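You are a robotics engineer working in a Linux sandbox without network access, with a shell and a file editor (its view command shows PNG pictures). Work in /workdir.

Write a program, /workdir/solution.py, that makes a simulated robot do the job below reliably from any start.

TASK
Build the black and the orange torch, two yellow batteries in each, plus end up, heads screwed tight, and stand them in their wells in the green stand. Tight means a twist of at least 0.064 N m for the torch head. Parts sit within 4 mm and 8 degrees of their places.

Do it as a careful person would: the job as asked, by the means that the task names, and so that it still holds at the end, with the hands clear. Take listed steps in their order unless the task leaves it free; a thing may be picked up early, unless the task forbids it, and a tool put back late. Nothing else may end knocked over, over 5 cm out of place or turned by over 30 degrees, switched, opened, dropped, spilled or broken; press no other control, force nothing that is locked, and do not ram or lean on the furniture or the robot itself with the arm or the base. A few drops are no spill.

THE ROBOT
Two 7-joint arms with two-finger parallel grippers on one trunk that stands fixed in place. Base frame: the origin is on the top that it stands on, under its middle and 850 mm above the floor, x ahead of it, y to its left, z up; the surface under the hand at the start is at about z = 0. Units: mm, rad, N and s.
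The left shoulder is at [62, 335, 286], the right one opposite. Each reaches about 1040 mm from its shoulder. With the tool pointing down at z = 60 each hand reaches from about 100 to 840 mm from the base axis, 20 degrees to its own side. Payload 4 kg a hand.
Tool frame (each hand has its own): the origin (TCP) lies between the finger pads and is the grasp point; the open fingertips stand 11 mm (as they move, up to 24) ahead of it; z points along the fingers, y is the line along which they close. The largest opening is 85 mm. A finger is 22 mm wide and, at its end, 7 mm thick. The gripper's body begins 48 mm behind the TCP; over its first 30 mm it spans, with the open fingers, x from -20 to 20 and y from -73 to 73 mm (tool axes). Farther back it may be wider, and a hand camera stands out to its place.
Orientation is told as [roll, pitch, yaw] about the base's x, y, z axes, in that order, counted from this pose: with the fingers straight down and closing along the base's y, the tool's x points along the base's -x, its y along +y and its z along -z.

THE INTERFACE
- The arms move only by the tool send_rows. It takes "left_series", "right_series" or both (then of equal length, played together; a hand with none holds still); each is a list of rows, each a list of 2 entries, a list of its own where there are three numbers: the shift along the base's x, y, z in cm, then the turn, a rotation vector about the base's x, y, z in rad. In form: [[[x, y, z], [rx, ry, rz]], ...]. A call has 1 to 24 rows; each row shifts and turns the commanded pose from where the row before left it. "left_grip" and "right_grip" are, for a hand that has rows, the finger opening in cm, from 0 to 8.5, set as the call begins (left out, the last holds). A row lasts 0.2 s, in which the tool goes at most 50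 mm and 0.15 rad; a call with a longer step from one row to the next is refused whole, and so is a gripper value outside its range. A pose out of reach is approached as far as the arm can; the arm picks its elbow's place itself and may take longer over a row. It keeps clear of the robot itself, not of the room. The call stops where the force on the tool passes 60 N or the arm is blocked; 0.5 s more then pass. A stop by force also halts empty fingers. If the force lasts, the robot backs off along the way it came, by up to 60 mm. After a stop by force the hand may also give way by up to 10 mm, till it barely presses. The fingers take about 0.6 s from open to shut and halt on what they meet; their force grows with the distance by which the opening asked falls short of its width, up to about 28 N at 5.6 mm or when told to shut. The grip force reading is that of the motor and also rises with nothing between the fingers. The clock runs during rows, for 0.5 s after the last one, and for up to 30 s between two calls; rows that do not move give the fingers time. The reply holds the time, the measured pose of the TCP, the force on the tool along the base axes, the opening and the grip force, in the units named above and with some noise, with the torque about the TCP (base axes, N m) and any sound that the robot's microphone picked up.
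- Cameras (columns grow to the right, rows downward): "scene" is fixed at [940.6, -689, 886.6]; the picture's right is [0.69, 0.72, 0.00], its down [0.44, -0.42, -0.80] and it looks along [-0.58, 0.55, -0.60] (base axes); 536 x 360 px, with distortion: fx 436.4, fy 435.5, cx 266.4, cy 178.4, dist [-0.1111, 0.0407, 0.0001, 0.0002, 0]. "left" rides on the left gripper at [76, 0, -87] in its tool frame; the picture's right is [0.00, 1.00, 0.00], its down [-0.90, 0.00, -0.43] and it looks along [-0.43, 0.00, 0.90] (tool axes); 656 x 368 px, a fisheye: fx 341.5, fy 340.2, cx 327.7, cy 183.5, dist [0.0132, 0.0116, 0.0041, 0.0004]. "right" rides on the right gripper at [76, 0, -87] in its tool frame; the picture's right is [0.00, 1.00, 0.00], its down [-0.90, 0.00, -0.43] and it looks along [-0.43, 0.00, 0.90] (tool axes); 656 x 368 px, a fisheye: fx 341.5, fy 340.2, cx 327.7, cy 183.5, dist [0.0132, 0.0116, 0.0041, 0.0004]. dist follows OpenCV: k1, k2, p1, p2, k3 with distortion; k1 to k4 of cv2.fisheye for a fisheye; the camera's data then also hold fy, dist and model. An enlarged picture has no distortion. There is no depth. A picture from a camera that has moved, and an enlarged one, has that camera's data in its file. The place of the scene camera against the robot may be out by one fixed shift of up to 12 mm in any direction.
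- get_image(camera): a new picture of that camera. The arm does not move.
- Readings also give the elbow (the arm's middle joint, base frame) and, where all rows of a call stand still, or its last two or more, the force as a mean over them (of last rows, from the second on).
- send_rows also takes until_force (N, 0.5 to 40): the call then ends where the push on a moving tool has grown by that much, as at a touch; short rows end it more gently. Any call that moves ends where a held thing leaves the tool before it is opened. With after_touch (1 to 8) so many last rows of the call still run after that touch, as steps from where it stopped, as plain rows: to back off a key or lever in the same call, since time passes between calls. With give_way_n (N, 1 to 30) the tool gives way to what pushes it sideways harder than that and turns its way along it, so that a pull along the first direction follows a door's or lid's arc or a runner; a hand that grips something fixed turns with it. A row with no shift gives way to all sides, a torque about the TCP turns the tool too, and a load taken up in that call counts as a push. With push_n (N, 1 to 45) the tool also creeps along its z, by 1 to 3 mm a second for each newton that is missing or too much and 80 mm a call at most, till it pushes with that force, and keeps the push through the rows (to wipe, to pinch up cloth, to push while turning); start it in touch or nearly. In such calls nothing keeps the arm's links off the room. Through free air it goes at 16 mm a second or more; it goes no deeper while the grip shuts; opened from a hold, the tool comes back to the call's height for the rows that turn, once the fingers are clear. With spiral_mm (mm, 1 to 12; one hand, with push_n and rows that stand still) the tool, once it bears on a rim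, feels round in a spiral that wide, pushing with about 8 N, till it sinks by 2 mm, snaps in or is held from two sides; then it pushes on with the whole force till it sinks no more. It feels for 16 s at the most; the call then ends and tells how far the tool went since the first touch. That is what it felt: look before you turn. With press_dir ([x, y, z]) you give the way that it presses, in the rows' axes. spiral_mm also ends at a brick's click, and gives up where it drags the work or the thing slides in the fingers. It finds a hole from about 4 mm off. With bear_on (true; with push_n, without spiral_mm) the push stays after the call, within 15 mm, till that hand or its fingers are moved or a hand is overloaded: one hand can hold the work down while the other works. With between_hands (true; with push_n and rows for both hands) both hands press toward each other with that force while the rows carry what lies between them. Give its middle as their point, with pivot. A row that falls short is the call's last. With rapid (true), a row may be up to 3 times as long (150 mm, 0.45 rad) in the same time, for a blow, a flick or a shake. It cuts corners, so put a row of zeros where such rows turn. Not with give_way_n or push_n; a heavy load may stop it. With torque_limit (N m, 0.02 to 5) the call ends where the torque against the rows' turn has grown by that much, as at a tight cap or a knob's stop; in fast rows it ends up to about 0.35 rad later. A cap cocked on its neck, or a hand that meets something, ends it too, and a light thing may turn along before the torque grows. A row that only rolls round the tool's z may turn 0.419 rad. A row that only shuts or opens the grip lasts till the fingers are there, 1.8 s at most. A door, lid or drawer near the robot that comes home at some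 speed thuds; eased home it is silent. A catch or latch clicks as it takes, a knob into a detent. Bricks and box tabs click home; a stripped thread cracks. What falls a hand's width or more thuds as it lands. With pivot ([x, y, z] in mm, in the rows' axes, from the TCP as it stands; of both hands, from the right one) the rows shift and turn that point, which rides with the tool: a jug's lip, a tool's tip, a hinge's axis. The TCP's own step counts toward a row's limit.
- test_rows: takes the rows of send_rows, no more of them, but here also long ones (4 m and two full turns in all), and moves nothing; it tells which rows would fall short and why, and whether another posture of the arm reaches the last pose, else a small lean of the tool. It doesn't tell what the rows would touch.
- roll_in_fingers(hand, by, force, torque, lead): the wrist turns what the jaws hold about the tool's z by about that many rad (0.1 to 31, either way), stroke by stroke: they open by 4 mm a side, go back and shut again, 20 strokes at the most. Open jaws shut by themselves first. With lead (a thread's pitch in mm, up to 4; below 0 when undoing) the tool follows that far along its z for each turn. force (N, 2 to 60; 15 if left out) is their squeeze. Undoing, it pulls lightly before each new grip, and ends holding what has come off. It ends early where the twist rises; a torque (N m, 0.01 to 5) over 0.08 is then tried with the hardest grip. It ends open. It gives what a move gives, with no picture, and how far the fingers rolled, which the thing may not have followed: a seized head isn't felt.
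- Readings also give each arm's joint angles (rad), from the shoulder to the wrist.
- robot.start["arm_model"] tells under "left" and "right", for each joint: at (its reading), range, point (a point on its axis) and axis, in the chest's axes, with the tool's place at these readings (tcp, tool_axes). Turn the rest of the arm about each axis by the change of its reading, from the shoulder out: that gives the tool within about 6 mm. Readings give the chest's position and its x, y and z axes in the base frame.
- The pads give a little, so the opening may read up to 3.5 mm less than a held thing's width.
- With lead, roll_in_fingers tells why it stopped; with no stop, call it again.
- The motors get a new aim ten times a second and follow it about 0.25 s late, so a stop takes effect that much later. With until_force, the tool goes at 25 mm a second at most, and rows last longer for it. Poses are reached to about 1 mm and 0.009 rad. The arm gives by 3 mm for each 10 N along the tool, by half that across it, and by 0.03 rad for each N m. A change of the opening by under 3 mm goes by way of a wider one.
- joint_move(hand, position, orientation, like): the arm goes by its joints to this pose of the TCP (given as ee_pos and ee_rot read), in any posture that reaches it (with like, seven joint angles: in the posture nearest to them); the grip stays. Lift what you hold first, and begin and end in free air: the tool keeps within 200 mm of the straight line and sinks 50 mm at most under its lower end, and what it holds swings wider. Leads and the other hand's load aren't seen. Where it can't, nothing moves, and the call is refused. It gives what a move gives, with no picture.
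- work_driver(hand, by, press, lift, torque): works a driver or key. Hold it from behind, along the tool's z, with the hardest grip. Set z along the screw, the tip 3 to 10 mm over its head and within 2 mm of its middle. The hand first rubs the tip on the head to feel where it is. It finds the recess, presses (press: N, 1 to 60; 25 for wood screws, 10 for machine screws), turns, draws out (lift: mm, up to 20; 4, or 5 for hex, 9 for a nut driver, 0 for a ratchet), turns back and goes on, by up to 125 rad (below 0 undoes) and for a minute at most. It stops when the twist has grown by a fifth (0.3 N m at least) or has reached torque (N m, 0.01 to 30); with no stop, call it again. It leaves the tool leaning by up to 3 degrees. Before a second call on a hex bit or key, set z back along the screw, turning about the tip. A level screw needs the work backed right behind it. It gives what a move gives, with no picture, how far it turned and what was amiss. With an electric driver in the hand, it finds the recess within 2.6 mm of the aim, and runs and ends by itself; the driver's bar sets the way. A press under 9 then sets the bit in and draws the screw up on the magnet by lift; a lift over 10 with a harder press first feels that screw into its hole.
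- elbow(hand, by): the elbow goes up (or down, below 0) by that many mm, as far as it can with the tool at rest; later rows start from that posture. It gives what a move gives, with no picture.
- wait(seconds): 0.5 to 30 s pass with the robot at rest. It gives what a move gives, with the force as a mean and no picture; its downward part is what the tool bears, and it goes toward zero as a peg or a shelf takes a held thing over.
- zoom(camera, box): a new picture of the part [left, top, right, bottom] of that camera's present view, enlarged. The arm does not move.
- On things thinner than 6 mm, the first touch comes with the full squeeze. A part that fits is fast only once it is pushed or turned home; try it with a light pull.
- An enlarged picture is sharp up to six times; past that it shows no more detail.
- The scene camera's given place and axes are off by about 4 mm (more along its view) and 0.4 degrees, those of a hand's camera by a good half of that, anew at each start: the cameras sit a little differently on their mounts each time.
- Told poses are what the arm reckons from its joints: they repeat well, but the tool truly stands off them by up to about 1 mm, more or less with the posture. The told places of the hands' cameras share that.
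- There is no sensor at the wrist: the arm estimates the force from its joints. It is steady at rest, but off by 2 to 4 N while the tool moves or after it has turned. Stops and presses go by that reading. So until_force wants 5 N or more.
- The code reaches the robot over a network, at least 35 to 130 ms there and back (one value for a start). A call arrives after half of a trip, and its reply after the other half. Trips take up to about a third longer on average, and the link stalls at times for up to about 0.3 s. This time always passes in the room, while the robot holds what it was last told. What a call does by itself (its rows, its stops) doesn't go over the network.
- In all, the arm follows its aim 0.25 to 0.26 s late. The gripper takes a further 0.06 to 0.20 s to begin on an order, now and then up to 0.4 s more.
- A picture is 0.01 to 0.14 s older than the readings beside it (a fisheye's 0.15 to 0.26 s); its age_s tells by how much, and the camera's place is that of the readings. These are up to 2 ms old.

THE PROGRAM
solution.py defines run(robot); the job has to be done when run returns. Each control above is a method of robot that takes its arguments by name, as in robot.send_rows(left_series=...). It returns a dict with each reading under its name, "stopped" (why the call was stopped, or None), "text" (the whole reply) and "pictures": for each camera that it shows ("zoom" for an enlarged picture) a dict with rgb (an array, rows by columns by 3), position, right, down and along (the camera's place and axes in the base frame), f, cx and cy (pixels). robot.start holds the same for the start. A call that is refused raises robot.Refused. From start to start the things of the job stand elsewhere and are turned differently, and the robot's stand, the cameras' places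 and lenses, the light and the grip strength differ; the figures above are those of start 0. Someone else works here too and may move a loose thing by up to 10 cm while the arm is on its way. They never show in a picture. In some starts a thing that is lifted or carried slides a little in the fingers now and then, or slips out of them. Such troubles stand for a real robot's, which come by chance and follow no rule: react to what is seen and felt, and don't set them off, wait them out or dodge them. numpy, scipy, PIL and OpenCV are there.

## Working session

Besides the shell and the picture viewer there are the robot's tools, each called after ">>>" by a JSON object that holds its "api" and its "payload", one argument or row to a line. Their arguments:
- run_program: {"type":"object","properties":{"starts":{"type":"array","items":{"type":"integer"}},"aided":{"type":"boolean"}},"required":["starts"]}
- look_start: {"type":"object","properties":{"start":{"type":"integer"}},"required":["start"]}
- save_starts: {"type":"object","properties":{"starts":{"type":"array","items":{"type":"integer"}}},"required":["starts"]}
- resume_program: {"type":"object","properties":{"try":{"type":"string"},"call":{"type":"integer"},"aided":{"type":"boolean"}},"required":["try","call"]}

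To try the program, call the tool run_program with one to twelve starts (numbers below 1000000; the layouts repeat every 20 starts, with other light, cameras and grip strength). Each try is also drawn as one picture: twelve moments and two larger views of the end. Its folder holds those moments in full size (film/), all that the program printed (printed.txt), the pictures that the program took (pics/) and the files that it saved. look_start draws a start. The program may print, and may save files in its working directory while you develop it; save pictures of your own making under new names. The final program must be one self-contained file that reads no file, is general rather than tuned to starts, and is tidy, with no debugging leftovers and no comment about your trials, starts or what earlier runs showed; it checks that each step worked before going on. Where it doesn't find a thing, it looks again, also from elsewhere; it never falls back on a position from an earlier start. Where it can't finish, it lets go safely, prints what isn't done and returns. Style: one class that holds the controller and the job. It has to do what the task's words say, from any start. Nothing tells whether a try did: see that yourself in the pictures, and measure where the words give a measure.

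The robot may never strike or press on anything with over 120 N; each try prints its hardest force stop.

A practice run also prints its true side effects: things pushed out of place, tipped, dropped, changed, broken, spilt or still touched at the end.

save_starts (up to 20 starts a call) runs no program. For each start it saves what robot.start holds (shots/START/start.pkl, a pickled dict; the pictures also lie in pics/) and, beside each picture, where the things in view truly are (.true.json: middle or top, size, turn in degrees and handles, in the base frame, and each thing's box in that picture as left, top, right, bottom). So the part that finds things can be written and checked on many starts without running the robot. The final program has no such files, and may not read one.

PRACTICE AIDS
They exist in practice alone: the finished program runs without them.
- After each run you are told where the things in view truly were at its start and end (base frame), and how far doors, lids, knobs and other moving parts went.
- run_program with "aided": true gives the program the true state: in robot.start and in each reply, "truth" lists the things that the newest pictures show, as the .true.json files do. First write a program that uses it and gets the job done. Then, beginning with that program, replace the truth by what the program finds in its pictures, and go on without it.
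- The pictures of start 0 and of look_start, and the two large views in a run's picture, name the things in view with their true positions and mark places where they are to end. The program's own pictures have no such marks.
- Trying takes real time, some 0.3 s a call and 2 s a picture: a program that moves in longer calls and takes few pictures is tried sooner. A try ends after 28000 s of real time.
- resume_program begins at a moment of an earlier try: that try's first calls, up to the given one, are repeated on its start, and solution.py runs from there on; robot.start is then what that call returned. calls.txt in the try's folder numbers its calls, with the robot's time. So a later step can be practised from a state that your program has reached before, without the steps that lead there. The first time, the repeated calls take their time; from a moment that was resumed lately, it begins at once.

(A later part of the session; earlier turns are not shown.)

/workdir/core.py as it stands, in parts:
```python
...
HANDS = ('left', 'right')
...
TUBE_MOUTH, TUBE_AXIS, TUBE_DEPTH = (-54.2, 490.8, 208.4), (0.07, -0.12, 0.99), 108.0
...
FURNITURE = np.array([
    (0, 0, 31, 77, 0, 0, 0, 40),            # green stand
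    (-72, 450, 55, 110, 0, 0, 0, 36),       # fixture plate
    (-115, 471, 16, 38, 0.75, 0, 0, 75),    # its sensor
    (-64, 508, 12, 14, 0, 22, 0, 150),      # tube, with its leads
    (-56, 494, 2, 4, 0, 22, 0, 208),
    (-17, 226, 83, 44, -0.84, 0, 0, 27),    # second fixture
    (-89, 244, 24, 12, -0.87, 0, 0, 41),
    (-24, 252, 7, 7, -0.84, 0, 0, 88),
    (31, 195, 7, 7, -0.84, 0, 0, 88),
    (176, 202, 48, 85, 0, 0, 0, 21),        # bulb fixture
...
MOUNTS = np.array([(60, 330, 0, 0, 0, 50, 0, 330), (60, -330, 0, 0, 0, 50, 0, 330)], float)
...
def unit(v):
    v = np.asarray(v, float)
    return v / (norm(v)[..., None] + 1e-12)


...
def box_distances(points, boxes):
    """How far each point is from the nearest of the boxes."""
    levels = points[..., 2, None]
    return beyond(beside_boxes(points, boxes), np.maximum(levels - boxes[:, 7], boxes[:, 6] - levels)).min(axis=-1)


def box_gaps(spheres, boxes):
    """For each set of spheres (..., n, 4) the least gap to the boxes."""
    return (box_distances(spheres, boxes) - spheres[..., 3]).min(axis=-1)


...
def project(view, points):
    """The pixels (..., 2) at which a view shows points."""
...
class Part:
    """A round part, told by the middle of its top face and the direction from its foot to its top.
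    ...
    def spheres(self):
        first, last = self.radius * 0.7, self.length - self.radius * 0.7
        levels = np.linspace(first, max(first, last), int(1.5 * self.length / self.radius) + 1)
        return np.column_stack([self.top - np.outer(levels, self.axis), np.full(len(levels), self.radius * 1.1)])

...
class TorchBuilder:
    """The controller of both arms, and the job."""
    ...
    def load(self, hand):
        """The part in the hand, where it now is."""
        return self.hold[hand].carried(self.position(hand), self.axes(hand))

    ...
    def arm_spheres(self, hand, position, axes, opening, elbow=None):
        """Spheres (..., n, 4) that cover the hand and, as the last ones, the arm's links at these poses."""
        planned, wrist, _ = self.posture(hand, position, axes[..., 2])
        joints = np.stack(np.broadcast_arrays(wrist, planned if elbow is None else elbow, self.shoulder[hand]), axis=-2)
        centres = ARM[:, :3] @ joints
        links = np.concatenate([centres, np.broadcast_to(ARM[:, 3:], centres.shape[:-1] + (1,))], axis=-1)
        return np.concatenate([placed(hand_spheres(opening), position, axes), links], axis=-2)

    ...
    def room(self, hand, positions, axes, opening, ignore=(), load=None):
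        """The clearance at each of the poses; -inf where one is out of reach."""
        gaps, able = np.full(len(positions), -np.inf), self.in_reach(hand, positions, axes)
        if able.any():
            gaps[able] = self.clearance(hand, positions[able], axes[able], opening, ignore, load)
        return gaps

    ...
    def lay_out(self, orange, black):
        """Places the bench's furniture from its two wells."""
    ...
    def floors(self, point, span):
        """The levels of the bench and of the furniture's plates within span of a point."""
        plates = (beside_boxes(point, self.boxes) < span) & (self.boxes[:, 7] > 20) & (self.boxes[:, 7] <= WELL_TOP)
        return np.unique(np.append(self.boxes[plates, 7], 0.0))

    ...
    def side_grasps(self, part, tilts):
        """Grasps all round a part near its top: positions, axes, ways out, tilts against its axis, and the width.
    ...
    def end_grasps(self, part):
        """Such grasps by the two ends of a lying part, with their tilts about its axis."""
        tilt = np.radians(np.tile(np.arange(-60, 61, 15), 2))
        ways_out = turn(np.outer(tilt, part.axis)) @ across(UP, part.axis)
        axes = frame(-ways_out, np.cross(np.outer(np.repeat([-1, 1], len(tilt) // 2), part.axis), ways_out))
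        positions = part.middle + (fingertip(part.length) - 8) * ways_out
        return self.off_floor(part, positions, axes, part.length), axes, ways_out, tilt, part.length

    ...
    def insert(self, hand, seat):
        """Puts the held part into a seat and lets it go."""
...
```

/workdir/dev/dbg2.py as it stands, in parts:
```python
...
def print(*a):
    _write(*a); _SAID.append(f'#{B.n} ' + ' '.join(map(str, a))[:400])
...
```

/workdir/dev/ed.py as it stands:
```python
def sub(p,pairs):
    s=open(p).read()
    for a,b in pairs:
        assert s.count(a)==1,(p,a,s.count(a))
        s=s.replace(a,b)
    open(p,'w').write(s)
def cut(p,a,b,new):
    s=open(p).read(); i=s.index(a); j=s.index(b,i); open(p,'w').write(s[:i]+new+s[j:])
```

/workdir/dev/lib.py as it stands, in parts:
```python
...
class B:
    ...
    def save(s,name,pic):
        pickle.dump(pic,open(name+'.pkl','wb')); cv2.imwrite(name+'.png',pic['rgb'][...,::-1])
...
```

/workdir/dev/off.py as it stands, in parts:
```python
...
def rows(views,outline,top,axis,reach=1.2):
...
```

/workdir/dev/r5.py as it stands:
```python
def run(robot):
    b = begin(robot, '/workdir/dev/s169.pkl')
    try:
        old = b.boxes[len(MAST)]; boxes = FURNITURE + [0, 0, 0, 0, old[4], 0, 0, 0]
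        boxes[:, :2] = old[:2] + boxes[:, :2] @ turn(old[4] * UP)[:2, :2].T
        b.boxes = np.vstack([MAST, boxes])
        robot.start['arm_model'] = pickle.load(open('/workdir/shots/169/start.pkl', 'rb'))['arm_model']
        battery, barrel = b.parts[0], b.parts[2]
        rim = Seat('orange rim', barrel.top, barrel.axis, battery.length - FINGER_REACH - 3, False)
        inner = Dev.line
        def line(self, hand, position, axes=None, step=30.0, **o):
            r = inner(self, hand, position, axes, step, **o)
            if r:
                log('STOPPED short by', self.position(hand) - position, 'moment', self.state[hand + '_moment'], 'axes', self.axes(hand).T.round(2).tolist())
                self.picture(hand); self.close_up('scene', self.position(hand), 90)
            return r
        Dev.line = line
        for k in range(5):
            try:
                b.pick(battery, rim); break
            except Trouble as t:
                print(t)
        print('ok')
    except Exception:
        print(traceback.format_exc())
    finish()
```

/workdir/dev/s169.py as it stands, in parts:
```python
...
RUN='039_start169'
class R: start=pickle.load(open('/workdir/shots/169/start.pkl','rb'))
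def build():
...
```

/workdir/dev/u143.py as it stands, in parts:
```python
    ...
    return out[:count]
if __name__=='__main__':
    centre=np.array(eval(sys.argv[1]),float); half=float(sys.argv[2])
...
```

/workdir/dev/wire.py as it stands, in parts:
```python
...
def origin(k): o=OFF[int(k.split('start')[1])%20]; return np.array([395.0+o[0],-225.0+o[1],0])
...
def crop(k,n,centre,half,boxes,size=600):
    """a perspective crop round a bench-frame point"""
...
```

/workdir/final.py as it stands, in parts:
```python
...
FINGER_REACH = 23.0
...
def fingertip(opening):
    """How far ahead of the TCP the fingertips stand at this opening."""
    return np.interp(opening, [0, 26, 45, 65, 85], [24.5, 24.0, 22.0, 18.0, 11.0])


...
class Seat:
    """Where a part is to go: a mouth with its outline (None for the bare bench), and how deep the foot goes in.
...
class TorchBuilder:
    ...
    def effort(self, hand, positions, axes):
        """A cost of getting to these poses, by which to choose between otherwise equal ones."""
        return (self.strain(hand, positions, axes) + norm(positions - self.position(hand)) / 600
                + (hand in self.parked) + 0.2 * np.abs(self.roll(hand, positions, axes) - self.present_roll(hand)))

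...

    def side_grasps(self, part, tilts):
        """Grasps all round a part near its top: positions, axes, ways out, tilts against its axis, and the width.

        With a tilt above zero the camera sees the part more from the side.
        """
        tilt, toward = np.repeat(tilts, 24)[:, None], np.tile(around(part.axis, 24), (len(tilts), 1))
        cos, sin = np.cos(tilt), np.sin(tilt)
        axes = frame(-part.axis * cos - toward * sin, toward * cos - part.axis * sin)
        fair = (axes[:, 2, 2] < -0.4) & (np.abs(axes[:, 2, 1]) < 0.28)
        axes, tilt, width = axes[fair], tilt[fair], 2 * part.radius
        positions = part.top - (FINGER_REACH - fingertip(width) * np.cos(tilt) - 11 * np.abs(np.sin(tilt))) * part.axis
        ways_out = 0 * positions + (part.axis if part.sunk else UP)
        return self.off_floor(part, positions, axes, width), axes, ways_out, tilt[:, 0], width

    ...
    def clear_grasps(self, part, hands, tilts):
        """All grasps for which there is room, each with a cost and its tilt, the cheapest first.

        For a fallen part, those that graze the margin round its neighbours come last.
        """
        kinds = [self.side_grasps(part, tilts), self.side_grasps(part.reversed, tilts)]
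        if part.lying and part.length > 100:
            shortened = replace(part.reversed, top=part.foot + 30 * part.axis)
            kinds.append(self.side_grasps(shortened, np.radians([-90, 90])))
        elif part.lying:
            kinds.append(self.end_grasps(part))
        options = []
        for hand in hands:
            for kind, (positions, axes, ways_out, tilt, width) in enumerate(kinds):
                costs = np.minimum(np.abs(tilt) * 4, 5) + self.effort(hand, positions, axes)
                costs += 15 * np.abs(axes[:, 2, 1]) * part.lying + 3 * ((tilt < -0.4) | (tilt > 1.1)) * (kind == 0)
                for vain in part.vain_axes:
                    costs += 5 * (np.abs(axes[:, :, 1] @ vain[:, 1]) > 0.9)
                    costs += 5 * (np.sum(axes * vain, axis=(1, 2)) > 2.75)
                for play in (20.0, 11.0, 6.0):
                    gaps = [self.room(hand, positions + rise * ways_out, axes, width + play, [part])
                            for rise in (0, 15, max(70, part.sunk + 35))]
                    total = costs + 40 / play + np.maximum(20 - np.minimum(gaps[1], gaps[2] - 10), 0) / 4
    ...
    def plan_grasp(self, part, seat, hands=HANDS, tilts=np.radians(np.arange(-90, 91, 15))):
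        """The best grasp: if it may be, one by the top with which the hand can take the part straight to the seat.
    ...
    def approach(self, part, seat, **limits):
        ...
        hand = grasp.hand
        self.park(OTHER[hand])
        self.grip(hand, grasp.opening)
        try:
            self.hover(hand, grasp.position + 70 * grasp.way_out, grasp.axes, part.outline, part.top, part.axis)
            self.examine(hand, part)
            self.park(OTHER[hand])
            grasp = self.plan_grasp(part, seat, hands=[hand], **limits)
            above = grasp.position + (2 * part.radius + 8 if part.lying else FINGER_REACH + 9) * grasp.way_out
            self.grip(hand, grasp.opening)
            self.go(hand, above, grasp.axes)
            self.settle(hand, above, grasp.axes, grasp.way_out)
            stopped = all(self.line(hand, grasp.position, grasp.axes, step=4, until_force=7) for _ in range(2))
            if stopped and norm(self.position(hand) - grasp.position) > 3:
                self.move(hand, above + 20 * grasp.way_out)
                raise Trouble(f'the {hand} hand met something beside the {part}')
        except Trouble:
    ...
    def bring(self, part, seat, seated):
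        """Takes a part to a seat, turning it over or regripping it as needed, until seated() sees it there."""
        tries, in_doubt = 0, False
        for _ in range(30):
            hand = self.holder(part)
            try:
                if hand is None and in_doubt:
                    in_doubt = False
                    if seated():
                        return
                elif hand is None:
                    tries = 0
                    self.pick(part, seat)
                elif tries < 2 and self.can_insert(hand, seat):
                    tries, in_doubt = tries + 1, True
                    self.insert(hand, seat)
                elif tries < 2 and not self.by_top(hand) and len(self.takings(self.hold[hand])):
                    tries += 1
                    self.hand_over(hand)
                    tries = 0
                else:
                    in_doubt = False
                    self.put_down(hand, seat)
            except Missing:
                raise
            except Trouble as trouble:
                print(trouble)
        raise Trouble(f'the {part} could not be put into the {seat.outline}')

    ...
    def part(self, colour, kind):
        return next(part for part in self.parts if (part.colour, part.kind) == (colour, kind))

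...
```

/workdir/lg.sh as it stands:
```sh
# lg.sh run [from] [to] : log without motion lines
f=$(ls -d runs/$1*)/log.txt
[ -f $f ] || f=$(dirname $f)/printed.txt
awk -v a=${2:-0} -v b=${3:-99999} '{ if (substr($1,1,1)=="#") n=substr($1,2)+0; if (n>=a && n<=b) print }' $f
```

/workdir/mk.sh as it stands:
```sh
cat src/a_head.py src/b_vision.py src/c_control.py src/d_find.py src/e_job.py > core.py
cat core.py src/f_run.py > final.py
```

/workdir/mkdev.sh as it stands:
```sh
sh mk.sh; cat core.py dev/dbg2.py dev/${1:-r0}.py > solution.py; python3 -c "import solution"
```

View /workdir/v/m.png

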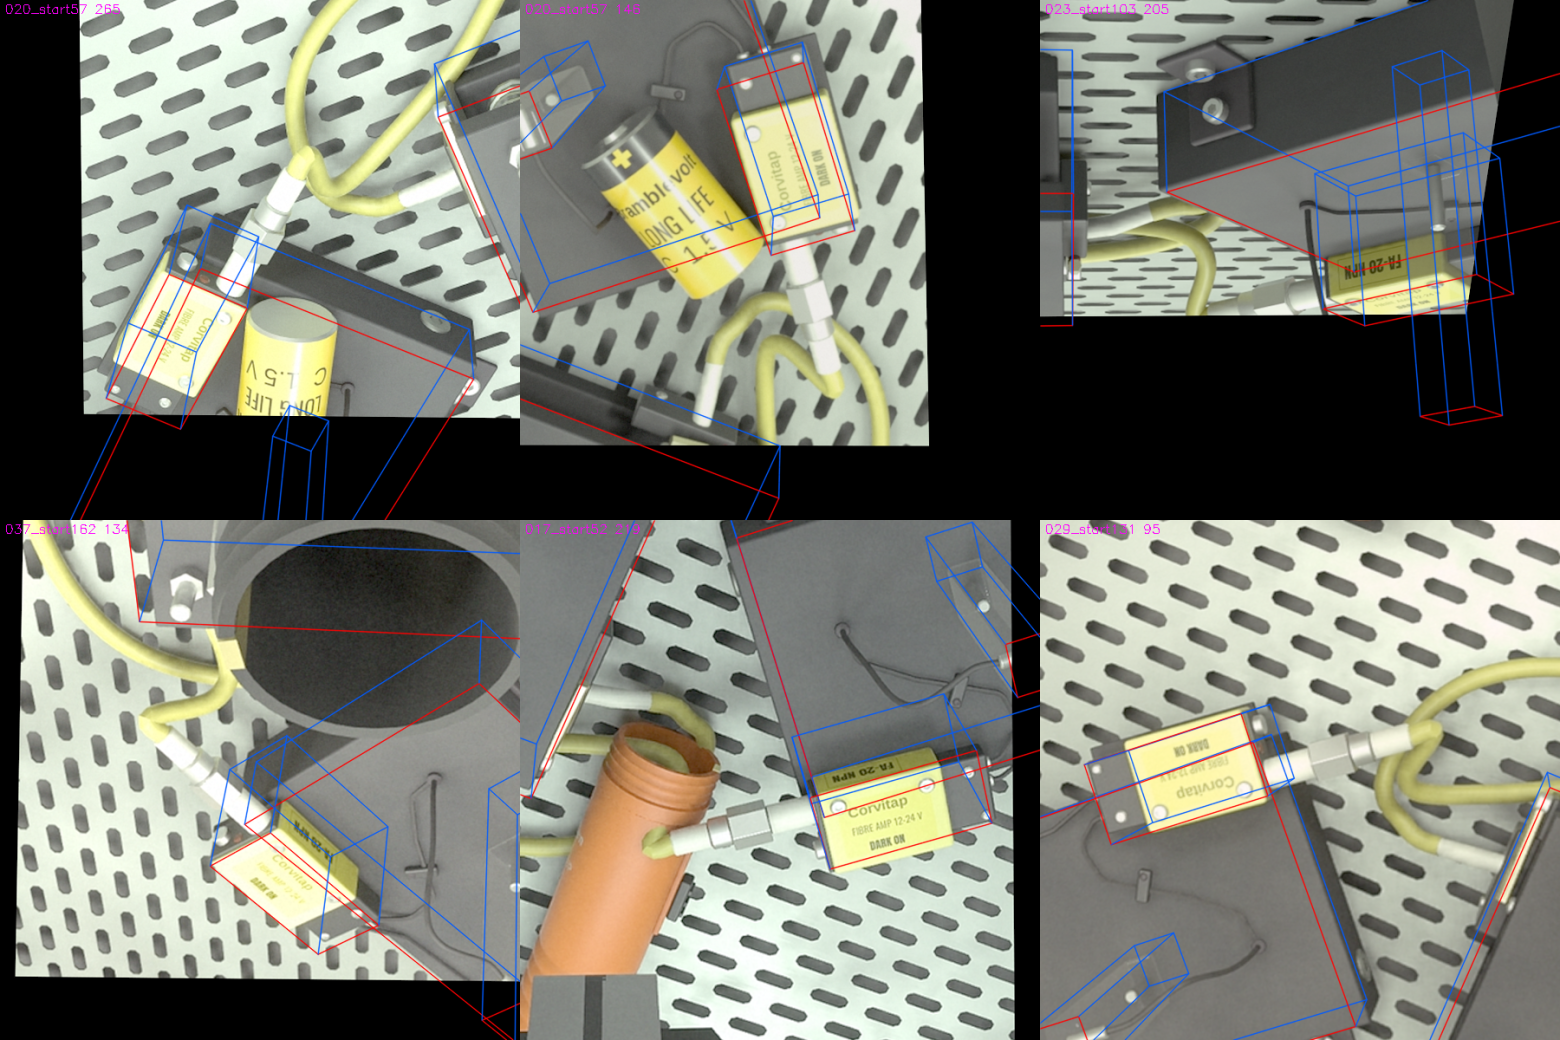

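```bash
cd /workdir && cat > dev/u144.py <<'E'
import sys; sys.path.insert(0,'/workdir/dev')
from wire import *
centre=np.array([-100,275,25.]); half=75
def T(*obs):
    V=[]
    for k,n,p in obs:
        w=crop(k,n,centre,half,FURNITURE[:0])[1]; w=dict(w,eye=w['eye']-origin(k)); V.append((w,np.array(p)*600/520))
    s=least_squares(lambda x:np.concatenate([project(v,x)-p for v,p in V]),centre); return s.x,np.abs(s.fun).max()
print('end',T(('020_start57',265,(293,177)),('020_start57',146,(306,370)),('029_start131',95,(372,218)),('037_start162',134,(160,218))))
print('root',T(('020_start57',265,(228,288)),('020_start57',146,(279,243)),('029_start131',95,(225,253))))
print('relief end',T(('020_start57',265,(402,200)),('020_start57',146,(191,365)),('029_start131',95,(398,328))))
print('relief root',T(('020_start57',265,(460,181)),('020_start57',146,(182,422)),('029_start131',95,(458,345))))
E
python3 dev/u144.py; cat dev/g4.py | head -60; python3 dev/u143.py "(-90,470,45)" 75
```

```text
end (array([-124.88,  298.58,   34.52]), np.float64(7.57559591222514))
root (array([-100.77,  265.93,   35.98]), np.float64(4.816766865300963))
relief end (array([-95.27, 318.24,  11.5 ]), np.float64(3.8211958406072313))
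relief root (array([-98.39, 335.85,  16.9 ]), np.float64(4.005172968185093))
import sys,pickle,time; sys.path.insert(0,'dev')
from off import *
cases=pickle.load(open('dev/gauges.pkl','rb'))
ims=[]
for c in cases:
    if c['res'][1] in('torch','head') and c['first'][3][0]<-.2 and len(ims)<12:
        v=Run(c['k']).view(c['n']); p=Part(*c['res'])
        if c['k']=='018_start52' and c['n'] in(173,188,202): p=Part('black','torch',np.array([-.3,0,2.0]),unit([-.255,-0.012,-.97]))
        p=p.carried(v['tcp'],v['tool'])
        im=np.clip(255*(v['rgb']/255.)**.55,0,255).astype(np.uint8)
        o=OUTLINES[str(p)]
        x,y=project(v,p.top); s=28*pixels_per_mm(v,p.top)
        M=np.array([[300/s,0,300-x*300/s],[0,300/s,300-y*300/s]])
        big=cv2.warpAffine(im,M,(600,600),flags=cv2.INTER_CUBIC)
        for q in contour_in(v,o,p.top,p.axis)[1]:
            q=M@np.r_[q,1]; cv2.circle(big,(int(q[0]*16),int(q[1]*16)),20,(255,0,255),-1,cv2.LINE_AA,4)
        cv2.putText(big,f"{c['k'][2:]} {c['n']} {c['first'][3][0]:.2f}",(5,35),0,1.,(255,0,0),2); ims.append(big)
        print(c['k'],c['n'],str(p),rows([v],o,p.top,p.axis)[:200])
sheet(ims,4,480)
[('026_start124', 201, np.float64(5.2)), ('029_start131', 805, np.float64(2.5)), ('020_start57', 152, np.float64(2.1)), ('029_start131', 156, np.float64(2.0)), ('029_start131', 357, np.float64(1.9)), ('023_start103', 197, np.float64(1.9))]
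```

View /workdir/v/m.png

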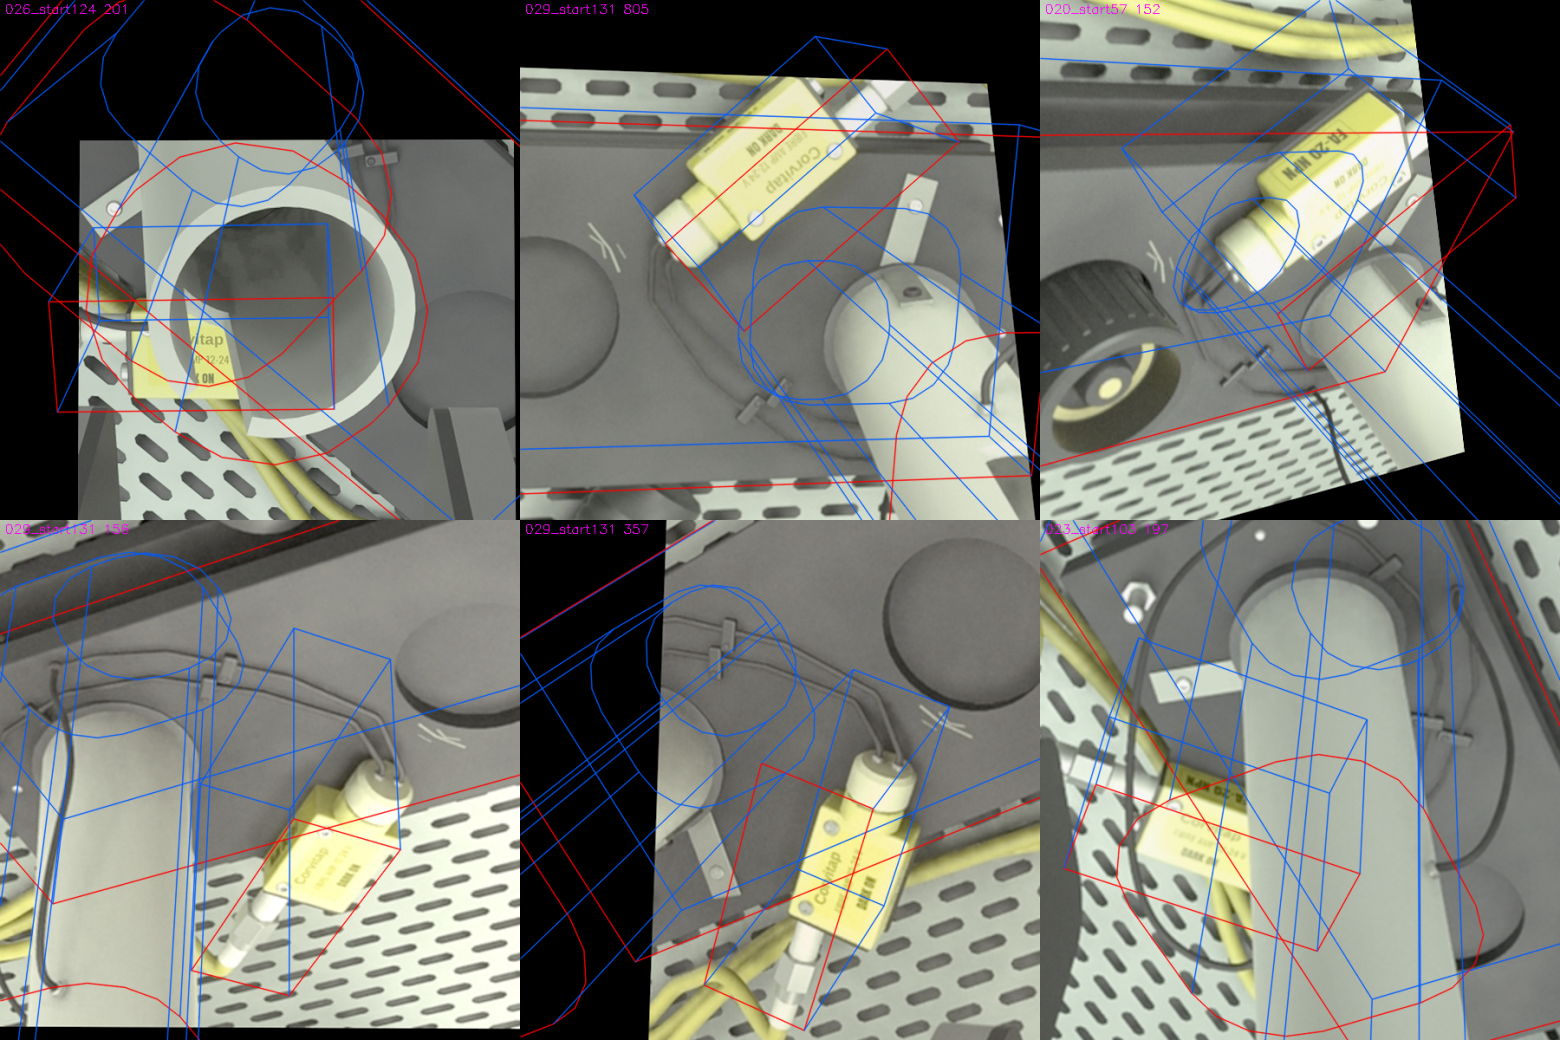

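```bash
cd /workdir && cat > dev/u145.py <<'E'
import sys; sys.path.insert(0,'/workdir/dev')
from wire import *
centre=np.array([-90,470,45.]); half=75
def T(*obs):
    V=[]
    for k,n,p in obs:
        w=crop(k,n,centre,half,FURNITURE[:0])[1]; w=dict(w,eye=w['eye']-origin(k)); V.append((w,np.array(p)*600/520))
    s=least_squares(lambda x:np.concatenate([project(v,x)-p for v,p in V]),centre); 
    d=s.x[:2]-[-115,471]; return s.x,np.abs(s.fun).max().round(1),np.array([d@[np.cos(.75),np.sin(.75)],d@[-np.sin(.75),np.cos(.75)]])
K='029_start131'
for nm,a,b,c in (('A',(337,152),(262,370),(270,395)),('B',(297,100),(335,392),(353,430)),('C',(232,240),(320,295),(306,292)),('D',(180,182),(392,328),(390,325)),('knob',(152,243),(388,260),(365,245)),('screw1',(315,151),(283,369),(286,388)),('screw2',(236,218),(326,313),(311,307))):
    print(nm,T((K,805,a),(K,156,b),(K,357,c)))
E
python3 dev/u145.py
```

```text
A (array([-124.45,  485.53,   56.01]), np.float64(7.7), array([ 2.99, 17.07]))
B (array([-140.7 ,  469.41,   57.98]), np.float64(21.2), array([-19.89,  16.36]))
C (array([-99.78, 456.74,  56.24]), np.float64(9.1), array([  1.42, -20.8 ]))
D (array([-116.73,  440.22,   59.37]), np.float64(16.3), array([-22.25, -21.34]))
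knob (array([-96.85, 435.26,  52.13]), np.float64(9.0), array([-11.08, -38.52]))
screw1 (array([-124.42,  478.77,   57.36]), np.float64(8.0), array([-1.6 , 12.11]))
screw2 (array([-105.34,  457.35,   57.51]), np.float64(9.0), array([ -2.23, -16.57]))
```

```bash
cd /workdir && cp -r src src_bak9 && python3 - <<'E'
import sys; sys.path.insert(0,'dev')
from ed import sub
sub('src/a_head.py',[("""    (-115, 471, 16, 38, 0.75, 0, 0, 75),    # its sensor
""","""    (-114, 458, 14, 30, 0.75, 0, 30, 59),   # its sensor and plugs
    (-144, 501, 0, 17, 0.75, 6, 39, 55),
    (-97, 329, 0, 9, 0.15, 4, 8, 20),
"""),("""    (-89, 244, 24, 12, -0.87, 0, 0, 41),
""","""    (-89, 244, 24, 12, -0.87, 0, 0, 41),
    (-112, 281, 17, 0, -0.93, 6, 28, 42),
""")])
E
sh mk.sh; cat > dev/mc1.py <<'E'
import sys,time; sys.path.insert(0,'/workdir/dev'); sys.path.insert(0,'/workdir')
from off import *
import core
class R: start=pickle.load(open('/workdir/shots/169/start.pkl','rb'))
def world(off):
    b=TorchBuilder(R); b.lay_out(np.array([395.3+off[0],-267.5+off[1],40.]),np.array([395.3+off[0],-183.5+off[1],40.]))
    b.parts=[Part('orange','barrel',b.tube.top+14*b.tube.axis,b.tube.axis,sunk=TUBE_DEPTH)]; b.parked=set(HANDS)
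    return b,np.array([395.3+off[0],-225.5+off[1],0])
def poses(b,O,rng,count,kind='battery',colour='yellow'):
    out=[]; solid=np.vstack([b.boxes[b.boxes[:,7]>5],MOUNTS])
    while len(out)<count:
        m=O+[rng.uniform(-220,60),rng.uniform(200,640),0]; a=rng.uniform(0,2*np.pi); ax=np.array([np.cos(a),np.sin(a),0])
        p=Part(colour,kind); m[2]=b.floors(m,0).max()+p.mean_radius; p.top,p.axis=m+ax*p.length/2,ax
        s=p.spheres()*[1,1,1,.88]; g=box_gaps(s,solid[solid[:,7]>m[2]-p.mean_radius+1])
        if 0<g<(12 if len(out)%3 else 40): out.append(p)
    return out
def best(b,part,kinds):
    res=[]
    for positions,axes,ways,tilt,width in kinds:
        g=-np.inf
        for hand in HANDS:
            for play in (11.,6.):
                if len(positions): g=max(g,np.min([b.room(hand,positions+r*ways,axes,width+play,[part]) for r in (0,15,70)],axis=0).max())
        res.append(g)
    return res
if __name__=='__main__':
    rng=np.random.default_rng(int(sys.argv[1])); T=np.radians(np.arange(-90,91,15)); rows=[]
    for off in ((0,0),(0,100),(50,-150),(50,50)):
        b,O=world(off)
        for p in poses(b,O,rng,60):
            sh=lambda q,d: replace(q,top=q.top-d*q.axis)
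            kinds=[b.side_grasps(p,T),b.side_grasps(p.reversed,T),b.end_grasps(p),b.side_grasps(sh(p,-11),T),b.side_grasps(sh(p.reversed,-11),T),b.side_grasps(sh(p.reversed,11),np.radians([-90,-75,75,90]))]
            rows.append(best(b,p,kinds)+list(p.middle-O))
    np.save(f'/tmp/mc{sys.argv[1]}.npy',rows)
E
export OMP_NUM_THREADS=1 OPENBLAS_NUM_THREADS=1; time (python3 dev/mc1.py 1 & python3 dev/mc1.py 2; wait); python3 - <<'E'
import numpy as np
r=np.vstack([np.load(f'/tmp/mc{i}.npy') for i in (1,2)])
for nm,c in (('now',[0,1,2]),('+shallow',[0,1,2,3,4]),('+middle',[0,1,2,5]),('all',[0,1,2,3,4,5])):
    g=r[:,c].max(1); print(nm,len(g),'clear',(g>.5).mean().round(3),'graze',(g>-3.5).mean().round(3))
np.set_printoptions(precision=1,suppress=True,linewidth=200); print(r[r[:,:6].max(1)<.5][:40])
E
```

```text
now 480 clear 0.944 graze 0.983
+shallow 480 clear 0.958 graze 0.99
+middle 480 clear 0.946 graze 0.985
all 480 clear 0.96 graze 0.992
[[  -9.3   -4.6   -4.8   -7.7   -5.7   -6.  -151.2  538.1   13. ]
 [  -4.5   -5.2   -1.2   -8.1   -4.4   -5.  -156.1  539.5   13. ]
 [  -6.4   -8.9   -1.7   -5.4   -4.8   -7.3 -163.8  485.1   13. ]
 [  -6.9  -14.8   -1.4   -4.3  -16.4  -14.     0.8  466.3   13. ]
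 [  -2.9   -3.    -0.6   -3.    -5.    -2.8 -153.8  412.3   13. ]
 [  -5.9   -8.8   -1.   -10.2   -3.7   -8.5  -99.7  302.8   13. ]
 [ -15.5  -15.7   -0.9  -15.4  -12.6  -16.3 -143.4  449.4   13. ]
 [  -9.1  -17.4   -5.3  -10.6  -16.6  -18.2 -148.6  462.1   13. ]
 [  -5.4  -10.4   -3.    -4.4  -11.4   -9.5 -149.4  512.5   13. ]
 [ -14.    -6.8   -7.6  -16.6   -3.9  -10.4 -149.8  503.6   13. ]
 [ -12.2   -5.4   -8.9  -16.6   -1.4   -6.1 -151.8  441.    13. ]
 [ -14.1  -15.    -1.   -14.7  -17.4  -14.  -142.5  497.3   13. ]
 [  -4.4  -13.4    0.1   -1.6  -16.5  -10.6    2.4  417.2   13. ]
 [  -3.3   -8.8   -5.6   -4.1  -11.    -8.2  -81.1  309.6   13. ]
 [ -17.7  -10.1   -3.4  -17.7   -7.9  -10.8 -149.9  470.    13. ]
 [ -10.8   -5.9  -23.6   -6.5   -8.     0.5 -160.4  543.7   13. ]
 [  -9.6  -14.3    0.4   -7.2  -15.9  -13.9  -71.2  578.4   13. ]
 [ -12.7   -3.3    0.2  -17.9   -1.7   -5.7 -150.2  441.7   13. ]
 [  -6.5   -9.2   -7.1   -6.8   -9.3   -8.6 -105.5  304.2   13. ]]
real	0m21.963s
user	0m42.944s
sys	0m0.117s
```

```bash
cd /workdir && cat > dev/mc2.py <<'E'
import sys; sys.path.insert(0,'/workdir/dev')
from mc1 import *
b,O=world((0,100)); T=np.radians(np.arange(-90,91,15))
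p=Part('yellow','battery',np.array([222.5,416.5,13.]),unit([-.99,.165,0]))
sh=lambda q,d: replace(q,top=q.top-d*q.axis)
for nm,k in [('top',b.side_grasps(p,T)),('foot',b.side_grasps(p.reversed,T)),('ends',b.end_grasps(p))]+[(f'top{d}',b.side_grasps(sh(p,d),T)) for d in (-8,-11,-13)]+[('mid',b.side_grasps(sh(p.reversed,11),T))]:
    positions,axes,ways,tilt,width=k
    for hand in HANDS:
        g=np.min([b.room(hand,positions+r*ways,axes,width+6,[p]) for r in (0,15,70)],axis=0)
        for i in np.argsort(-g)[:2]:
            s=b.arm_spheres(hand,positions[i],axes[i],width+6); d=box_distances(s,b.boxes)-s[:,3]; j=d.argmin()
            print(nm,hand,g[i].round(1),positions[i],axes[i][:,2],'box',d[j].round(1),(s[j,:3]-positions[i])@axes[i],s[j,3])
E
python3 dev/mc2.py
```

```text
top left -inf [234.34 414.53  32.15] [ 0.04  0.26 -0.97] box -5.6 [ -5.   -22.5  -11.63] 7.0
top left -inf [234.34 414.53  26.5 ] [ 0.  0. -1.] box -9.7 [ -6.   -33.   -28.63] 12.0
top right -8.3 [234.34 414.53  32.15] [ 0.04  0.26 -0.97] box -5.6 [ -5.   -22.5  -11.63] 7.0
top right -28.1 [228.58 415.49  34.11] [ 0.3   0.2  -0.93] box 0.7 [ -5.   -22.5  -11.63] 7.0
foot left -7.6 [259.98 410.25  32.15] [-0.04 -0.26 -0.97] box -7.6 [-38.   0. -90.] 21.0
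foot left -20.9 [265.74 409.29  34.11] [-0.3  -0.2  -0.93] box -20.9 [  -0.    0. -112.] 40.0
foot right -17.3 [259.98 410.25  32.15] [ 0.04  0.26 -0.97] box -17.3 [-38.   0. -90.] 21.0
foot right -38.6 [265.74 409.29  34.11] [-0.21  0.29 -0.93] box -38.6 [  55.    0. -112.] 16.0
ends left -20.9 [247.71 415.71  25.63] [-0.04 -0.26 -0.97] box -20.9 [ 5.  34.5  6.8] 7.0
ends left -21.1 [248.23 418.8   26.19] [-0.08 -0.49 -0.87] box -21.1 [ 5.  34.5  6.8] 7.0
ends right -20.1 [246.09 405.98  26.19] [ 0.08  0.49 -0.87] box -20.1 [ 5.  34.5  6.8] 7.0
ends right -20.4 [246.61 409.07  25.63] [ 0.04  0.26 -0.97] box -20.4 [ 5.  34.5  6.8] 7.0
top-8 left -inf [226.45 415.84  32.15] [ 0.04  0.26 -0.97] box -0.2 [ -5.   -22.5  -11.63] 7.0
top-8 left -inf [226.45 415.84  26.5 ] [ 0.  0. -1.] box -4.0 [ -6.   -33.   -28.63] 12.0
top-8 right -0.3 [226.45 415.84  32.15] [ 0.04  0.26 -0.97] box -0.2 [ -5.   -22.5  -11.63] 7.0
top-8 right -29.0 [226.45 415.84  32.15] [ 0.04  0.26 -0.97] box -29.0 [ 81.   0. -96.] 24.0
top-11 left -inf [223.49 416.34  32.15] [ 0.04  0.26 -0.97] box 2.2 [ -6.   -33.   -28.63] 12.0
top-11 left -inf [223.49 416.34  26.5 ] [ 0.  0. -1.] box -1.4 [ -6.   -33.   -28.63] 12.0
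top-11 right 2.2 [223.49 416.34  32.15] [ 0.04  0.26 -0.97] box 2.2 [ -6.   -33.   -28.63] 12.0
top-11 right -26.0 [223.49 416.34  32.15] [ 0.04  0.26 -0.97] box -26.0 [ 81.   0. -96.] 24.0
top-13 left -inf [221.51 416.66  32.15] [ 0.04  0.26 -0.97] box 2.8 [ -7.   -20.    19.37] 4.5
top-13 left -inf [221.51 416.66  26.5 ] [ 0.  0. -1.] box 0.3 [ -6.   -33.   -28.63] 12.0
top-13 right 2.8 [221.51 416.66  32.15] [ 0.04  0.26 -0.97] box 2.8 [ -7.   -20.    19.37] 4.5
top-13 right -24.0 [221.51 416.66  32.15] [ 0.04  0.26 -0.97] box -24.0 [ 81.   0. -96.] 24.0
mid left -11.0 [249.13 412.06  32.15] [-0.04 -0.26 -0.97] box -6.6 [  5.   -22.5   -0.63] 7.0
mid left -18.5 [254.89 411.1   34.11] [-0.3  -0.2  -0.93] box -18.5 [-38.  -0. -90.] 21.0
mid right -13.9 [249.13 412.06  32.15] [ 0.04  0.26 -0.97] box -13.9 [ -6.   -33.   -28.63] 12.0
mid right -39.2 [254.89 411.1   34.11] [-0.21  0.29 -0.93] box -39.2 [ -38.    0. -112.] 21.0
```

```bash
cd /workdir && python3 - <<'E'
import sys; sys.path.insert(0,'dev')
from ed import sub
import glob
f=[p for p in glob.glob('src/*.py') if 'def side_grasps' in open(p).read()][0]; print(f)
sub(f,[("    def side_grasps(self, part, tilts):","    def side_grasps(self, part, tilts, reach=FINGER_REACH):"),
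("positions = part.top - (FINGER_REACH - fingertip(width)","positions = part.top - (reach - fingertip(width)"),
("""        For a fallen part, those that graze the margin round its neighbours come last.
        \"\"\"
        kinds = [self.side_grasps(part, tilts), self.side_grasps(part.reversed, tilts)]
        if part.lying and part.length > 100:
            shortened = replace(part.reversed, top=part.foot + 30 * part.axis)
            kinds.append(self.side_grasps(shortened, np.radians([-90, 90])))
        elif part.lying:
            kinds.append(self.end_grasps(part))
""","""        For a fallen part, those with half a pad come late, and those that graze the margin round its neighbours last.
        \"\"\"
        ends, crosswise = (part, part.reversed), np.radians([-90, 90])
        kinds = [self.side_grasps(end, tilts) for end in ends]
        if part.lying and part.length > 100:
            kinds.append(self.side_grasps(part.reversed, crosswise, FINGER_REACH + 30))
        elif part.lying:
            kinds += [self.end_grasps(part)] + [self.side_grasps(end, crosswise, FINGER_REACH / 2) for end in ends]
"""),
("costs = np.minimum(np.abs(tilt) * 4, 5) + self.effort(hand, positions, axes)","costs = np.minimum(np.abs(tilt) * 4, 5) + self.effort(hand, positions, axes) + 25 * (kind > 2)"),
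("above = grasp.position + (2 * part.radius + 8 if part.lying else FINGER_REACH + 9) * grasp.way_out","above = grasp.position + (55 if part.lying else FINGER_REACH + 9) * grasp.way_out"),
("""                elif hand is None:
                    tries = 0
""","""                elif hand is None and len(part.vain_axes) > 11:
                    break
                elif hand is None:
                    tries = 0
"""),
])
E
sed -i 's/for k in range(5):/for k in range(0):/; s/^        print(.ok.)/        b.load_batteries("orange"); b.fit_head("orange"); b.stand("orange"); b.withdraw(); print("ok")/' dev/r5.py
sh mkdev.sh r5; awk 'length>120' final.py; cat >> dev/mc2.py <<'E'
rim=Seat('orange rim',b.parts[0].top,b.parts[0].axis,24,False)
print(b.plan_grasp(p,rim))
E
python3 dev/mc2.py | tail -4
```

```text
src/e_job.py
mid right -39.2 [254.89 411.1   34.11] [-0.21  0.29 -0.93] box -39.2 [ -38.    0. -112.] 21.0
Grasp(hand='right', position=array([222.99, 416.42,  32.15]), axes=array([[-0.99,  0.16,  0.04],
       [ 0.16,  0.95,  0.26],
       [-0.  ,  0.26, -0.97]]), way_out=array([0., 0., 1.]), opening=46.0, direct=False)
```

>>> {"api": "resume_program", "payload": {
  "try": "039_start169",
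  "call": 313,
  "aided": true
}}

```text
start 169: the program ran to its end; ended at 787 s after 157 calls; force stops 0; side effects: none; picture: runs/042_start169/film.png
truly, at the start (base frame, mm): torch barrel middle [338.0, 371.0, 162.0], turned -81.0 degrees; long life battery middle [67.0, 159.0, 25.0], turned -150.0 degrees; long life battery middle [267.0, -40.0, 25.0], turned -173.0 degrees; torch barrel middle [-40.0, 97.0, 61.0], turned 127.0 degrees; long life battery middle [265.0, 47.0, 25.0], turned 135.0 degrees; long life battery middle [213.0, 207.0, 25.0], turned 134.0 degrees; torch head middle [323.0, 277.0, 51.0], turned -90.0 degrees; torch head middle [146.0, -41.0, 15.0], turned -52.0 degrees; black torch switch middle [320.0, 365.0, 181.0], slid to -0.0 (shut 0.0, open 7.0); optical fibre middle [350.0, 148.0, 60.0]; torch head middle [500.0, -208.0, 135.0], turned -82.0 degrees; optical fibre middle [372.0, 374.0, 97.0]; optical fibre middle [308.0, 409.0, 106.0]; blue torch switch middle [481.0, -210.0, 87.0], slid to 0.0 (shut 0.0, open 7.0); alkaline battery middle [297.0, -146.0, 29.0], turned -40.0 degrees; torch bulb middle [565.0, 57.0, 40.0], turned 160.0 degrees
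truly, at the end (base frame, mm): torch barrel middle [396.0, -83.0, 67.0], turned -136.0 degrees; long life battery middle [394.0, -168.0, 97.0], turned -147.0 degrees; long life battery middle [394.0, -168.0, 47.0], turned -168.0 degrees; torch barrel middle [394.0, -166.0, 67.0], turned -135.0 degrees; torch head middle [396.0, -83.0, 133.0], turned -12.0 degrees; torch head middle [395.0, -167.0, 133.0], turned -151.0 degrees; optical fibre middle [308.0, 409.0, 106.0]; optical fibre middle [372.0, 374.0, 97.0]; tester contact slider middle [230.0, -377.0, 40.0], slid to 30.0 (shut 0.0, open 30.0); acrylic post middle [95.0, 666.0, 39.0], turned -90.0 degrees; sprung fixture plate middle [324.0, 345.0, 57.0], slid to -0.0 (shut 0.0, open 4.0); acrylic post middle [95.0, 714.0, 39.0], turned -90.0 degrees; battery test button middle [192.0, -370.0, 26.0], slid to -0.0 (shut 0.0, open 3.0); post holder middle [95.0, 690.0, 10.0], turned -90.0 degrees; torch head middle [500.0, -338.0, 135.0], turned -87.0 degrees; white wire middle [482.0, 669.0, 2.0]
truly, parts that move: black torch switch slides from 0 (shut) to 7 (open) mm: -0 at the start, -0 to -0 on the way, -0 at the end; blue torch switch slides from 0 (shut) to 7 (open) mm: 0 at the start, 0 to 0 on the way, 0 at the end; orange torch switch slides from 0 (shut) to 7 (open) mm: -0 at the start, -0 to -0 on the way, -0 at the end; orange torch tail spring slides from 0 (shut) to 4 (open) mm: -0 at the start, -0 to -0 on the way, -0 at the end; sprung fixture plate slides from 0 (shut) to 4 (open) mm: -0 at the start, -0 to 0.1 on the way, -0 at the end; tester contact slider slides from 0 (shut) to 30 (open) mm: 30 at the start, 30 to 30 on the way, 30 at the end; battery test button slides from 0 (shut) to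 3 (open) mm: -0 at the start, -0 to -0 on the way, -0 at the end; green torch switch slides from 0 (shut) to 7 (open) mm: 0 at the start, 0 to 0 on the way, 0 at the end
#51 there is no room to stand the yellow battery up
#157 ok
```

```bash
cd /workdir && cat dev/r1.py; echo ----; cat dev/r2.py; ls -d runs/0[12]* | cut -c6-8 | sort | uniq -c | tr '\n' ' '; sh lg.sh 042 0 75 | grep -v -E "fit |send|join|wait" | cut -c1-170 | head -50
```

```text
def ideal(b, hand, position, axes):
    along, sign = axes[:, 2], b.roll_sign[hand]
    elbow, wrist, fore = b.posture(hand, position, along)
    upper, out = unit(elbow - b.shoulder[hand]), across(wrist - b.shoulder[hand], UP)
    twist = angle_about(fore, np.cross(upper, fore), np.cross(fore, along))
    return np.array([-sign * np.arctan2(out[1], out[0]), np.arctan2(upper @ out, upper[2]), 0, angle(upper, fore),
                     sign * twist, angle(fore, along), sign * b.roll(hand, position, axes)])
def run(robot):
    b = begin(robot)
    def reset(h, p=None, a=None):
        p = b.position(h) if p is None else p; a = b.axes(h) if a is None else a
        like = ideal(b, h, p, a)
        log('like', like)
        try:
            r = b.call('joint_move', hand=h, position=p.tolist(), orientation=Rotation.from_matrix(a @ TOOL_DOWN).as_euler('xyz').tolist(), like=like.tolist())
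            log('   got', np.array(b.state[h + '_joint angles']), 'miss', b.position(h) - p, round(Rotation.from_matrix(a @ b.axes(h).T).magnitude(), 4))
        except Trouble as t: pass
    try:
        for h in HANDS: reset(h)
        b.find_stand()
        for h in HANDS: reset(h)
        b.park('right')
        reset('right')
        top, axis = b.tube.top + 14 * b.tube.axis, b.tube.axis
        for i, (roll, height) in enumerate(((-2.3, 120), (-1.9, 50), (-0.5, 50), (0.9, 50), (2.3, 35), (0, 50))):
            p = top + height * axis
            b.go('left', p, b.rolled('left', p, -axis, roll))
            if i % 2: b.call('elbow', hand='left', by=200)
            reset('left')
        log('pure roll')
        for k in range(2):
            b.call('send_rows', left_series=[[[0, 0, 0], (b.axes('left')[:, 2] * 0.4).tolist()]] * 4)
        log('joint moves')
        for p, roll in (([250, 100, 330.], 0), ([250, -150, 300.], -2), ([200, -50, 150.], 1), ([200, 250, 330.], 0)):
            p = np.array(p); reset('left', p, b.rolled('left', p, -UP, roll))
    except Exception:
        _print(traceback.format_exc())
    finish()
----
def run(robot):
    b = begin(robot, '/workdir/runs/020_start57/s075_bring.pkl')
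    try:
        old = b.boxes[len(MAST)]; boxes = FURNITURE + [0, 0, 0, 0, old[4], 0, 0, 0]
        boxes[:, :2] = old[:2] + boxes[:, :2] @ turn(old[4] * UP)[:2, :2].T
        b.boxes = np.vstack([MAST, boxes]); b.parked = {'right'}
        barrel = b.part('black', 'barrel')
        battery = min((p for p in b.parts if p.kind == 'battery'), key=lambda p: norm(p.top - barrel.top))
        battery.lose(np.array([371.0, -7.0, 190.0]))
        b.bring(battery, Seat('black rim', barrel.top, barrel.axis, 50 - FINGER_REACH - 3, False), lambda: b.count_batteries(barrel) == 2)
        print('ok')
    except Exception:
        print(traceback.format_exc())
    finish()
     12 017      12 018      12 020       1 021      12 022      12 023      12 024       2 025      12 026      12 027       1 029 #0 t483 load_batteries orange
#0 t483  bring <yellow battery [267. -40.  50.] [0. 0. 1.]> <seat orange rim [341.28 364.53 222.45]> .
#0 t483   pick <yellow battery [267. -40.  50.] [0. 0. 1.]> <seat orange rim [341.28 364.53 222.45]>
#0 t483    plan_grasp <yellow battery [267. -40.  50.] [0. 0. 1.]> <seat orange rim [341.28 364.53 222.45]>
#0 t483     = <grasp left [267. -40.  51.] z[-0.  0. -1.] x[ 0.5  -0.87  0.  ] o46.0 True>
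#4 t489    examine left <yellow battery [267. -40.  50.] [0. 0. 1.]>
#5 t489     key None
#5 t489    plan_grasp <yellow battery [266.42 -42.7   50.  ] [0. 0. 1.]> <seat orange rim [341.28 364.53 222.45]>
#5 t489     = <grasp left [266.42 -42.7   51.  ] z[-0.  0. -1.] x[ 0.5  -0.87  0.  ] o46.0 True>
#10 t495    take left <yellow battery [266.42 -42.7   50.  ] [0. 0. 1.]> <yellow battery [266.42 -42.7   50.  ] [0. 0. 1.]>
#11 t497     = True
#12 t498   insert left <seat orange rim [341.28 364.53 222.45]>
#15 t505    gauge left
#16 t505     = True
#16 t505     hold <yellow battery [0.11 1.09 1.54] [ 0.02  0.   -1.  ]> None
#21 t508    lower left <seat orange rim [343.72 361.44 221.9 ]> 24.00
#22 t512     = 24.51
#24 t514   count_batteries <orange barrel [341.28 364.53 222.45] [ 0.07 -0.12  0.99]>
#26 t516    = 1
#26 t516  bring <yellow battery None [0. 0. 1.]> <seat orange rim [344.18 361.43 221.87]> .
#26 t516   pick <yellow battery None [0. 0. 1.]> <seat orange rim [344.18 361.43 221.87]>
#26 t516    search [<yellow battery None [0. 0. 1.]>]
#27 t516     recognise left [250. 412.  25.] [<yellow battery None [0. 0. 1.]>] 16
#28 t516      = True
#28 t516    examine_end <yellow battery [223.63 415.2   12.82] [-0.99  0.16  0.  ]>
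#33 t531     examine left <yellow battery [223.63 415.2   12.82] [-0.99  0.16  0.  ]>
#34 t531      key None
#34 t531    plan_grasp <yellow battery [221.34 417.65  13.61] [-0.99  0.17  0.01]> <seat orange rim [344.18 361.43 221.87]>
#34 t531     = <grasp right [221.83 417.56  32.5 ] z[ 0.04  0.26 -0.97] x[-0.99  0.17  0.01] o46.0 False>
#42 t551    examine right <yellow battery [221.34 417.65  13.61] [-0.99  0.17  0.01]>
#43 t551     key None
#43 t551    plan_grasp <yellow battery [225.19 416.44  13.76] [-0.99  0.16  0.01]> <seat orange rim [344.18 361.43 221.87]>
#43 t551     = <grasp right [225.68 416.36  32.54] z[ 0.03  0.26 -0.97] x[-0.99  0.16  0.01] o46.0 False>
#48 t559    take right <yellow battery [225.19 416.44  13.76] [-0.99  0.16  0.01]> <yellow battery [225.19 416.44  13.76] [-0.99  0.16  0.01]>
#49 t560     = True
#50 t562    gauge right
#51 t562     = True
#51 t562     hold <yellow battery [ 2.28 -0.41 17.65] [ 1.    0.   -0.02]> None
#51 t562   put_down right <seat orange rim [344.18 361.43 221.87]>
#51 t562    set_down right <seat orange rim [344.18 361.43 221.87]>
there is no room to stand the yellow battery up
#51 t562    lay_down right <seat orange rim [344.18 361.43 221.87]>
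#56 t577 STOPPED short by [-0.57  0.31  0.45] moment [-0.06, -0.03, 0.03] axes [[0.77, -0.63, 0.01], [-0.61, -0.75, 0.26], [-0.16, -0.21, -0.97]]
#60 t579   pick <yellow battery [139.35 194.17  13.47] [ 0.77 -0.63  0.01]> <seat orange rim [344.18 361.43 221.87]>
#60 t579    examine_end <yellow battery [139.35 194.17  13.47] [ 0.77 -0.63  0.01]>
#61 t581     examine right <yellow battery [139.35 194.17  13.47] [ 0.77 -0.63  0.01]>
#62 t581      key None
#62 t581    plan_grasp <yellow battery [135.26 189.17  14.04] [ 0.77 -0.64  0.02]> <seat orange rim [344.18 361.43 221.87]>
#62 t581     = <grasp right [136.6  188.05  27.53] z[-0.54  0.44 -0.72] x[-0.56  0.46  0.69] o46.0 True>
#69 t595    examine right <yellow battery [135.26 189.17  14.04] [ 0.77 -0.64  0.02]>
```

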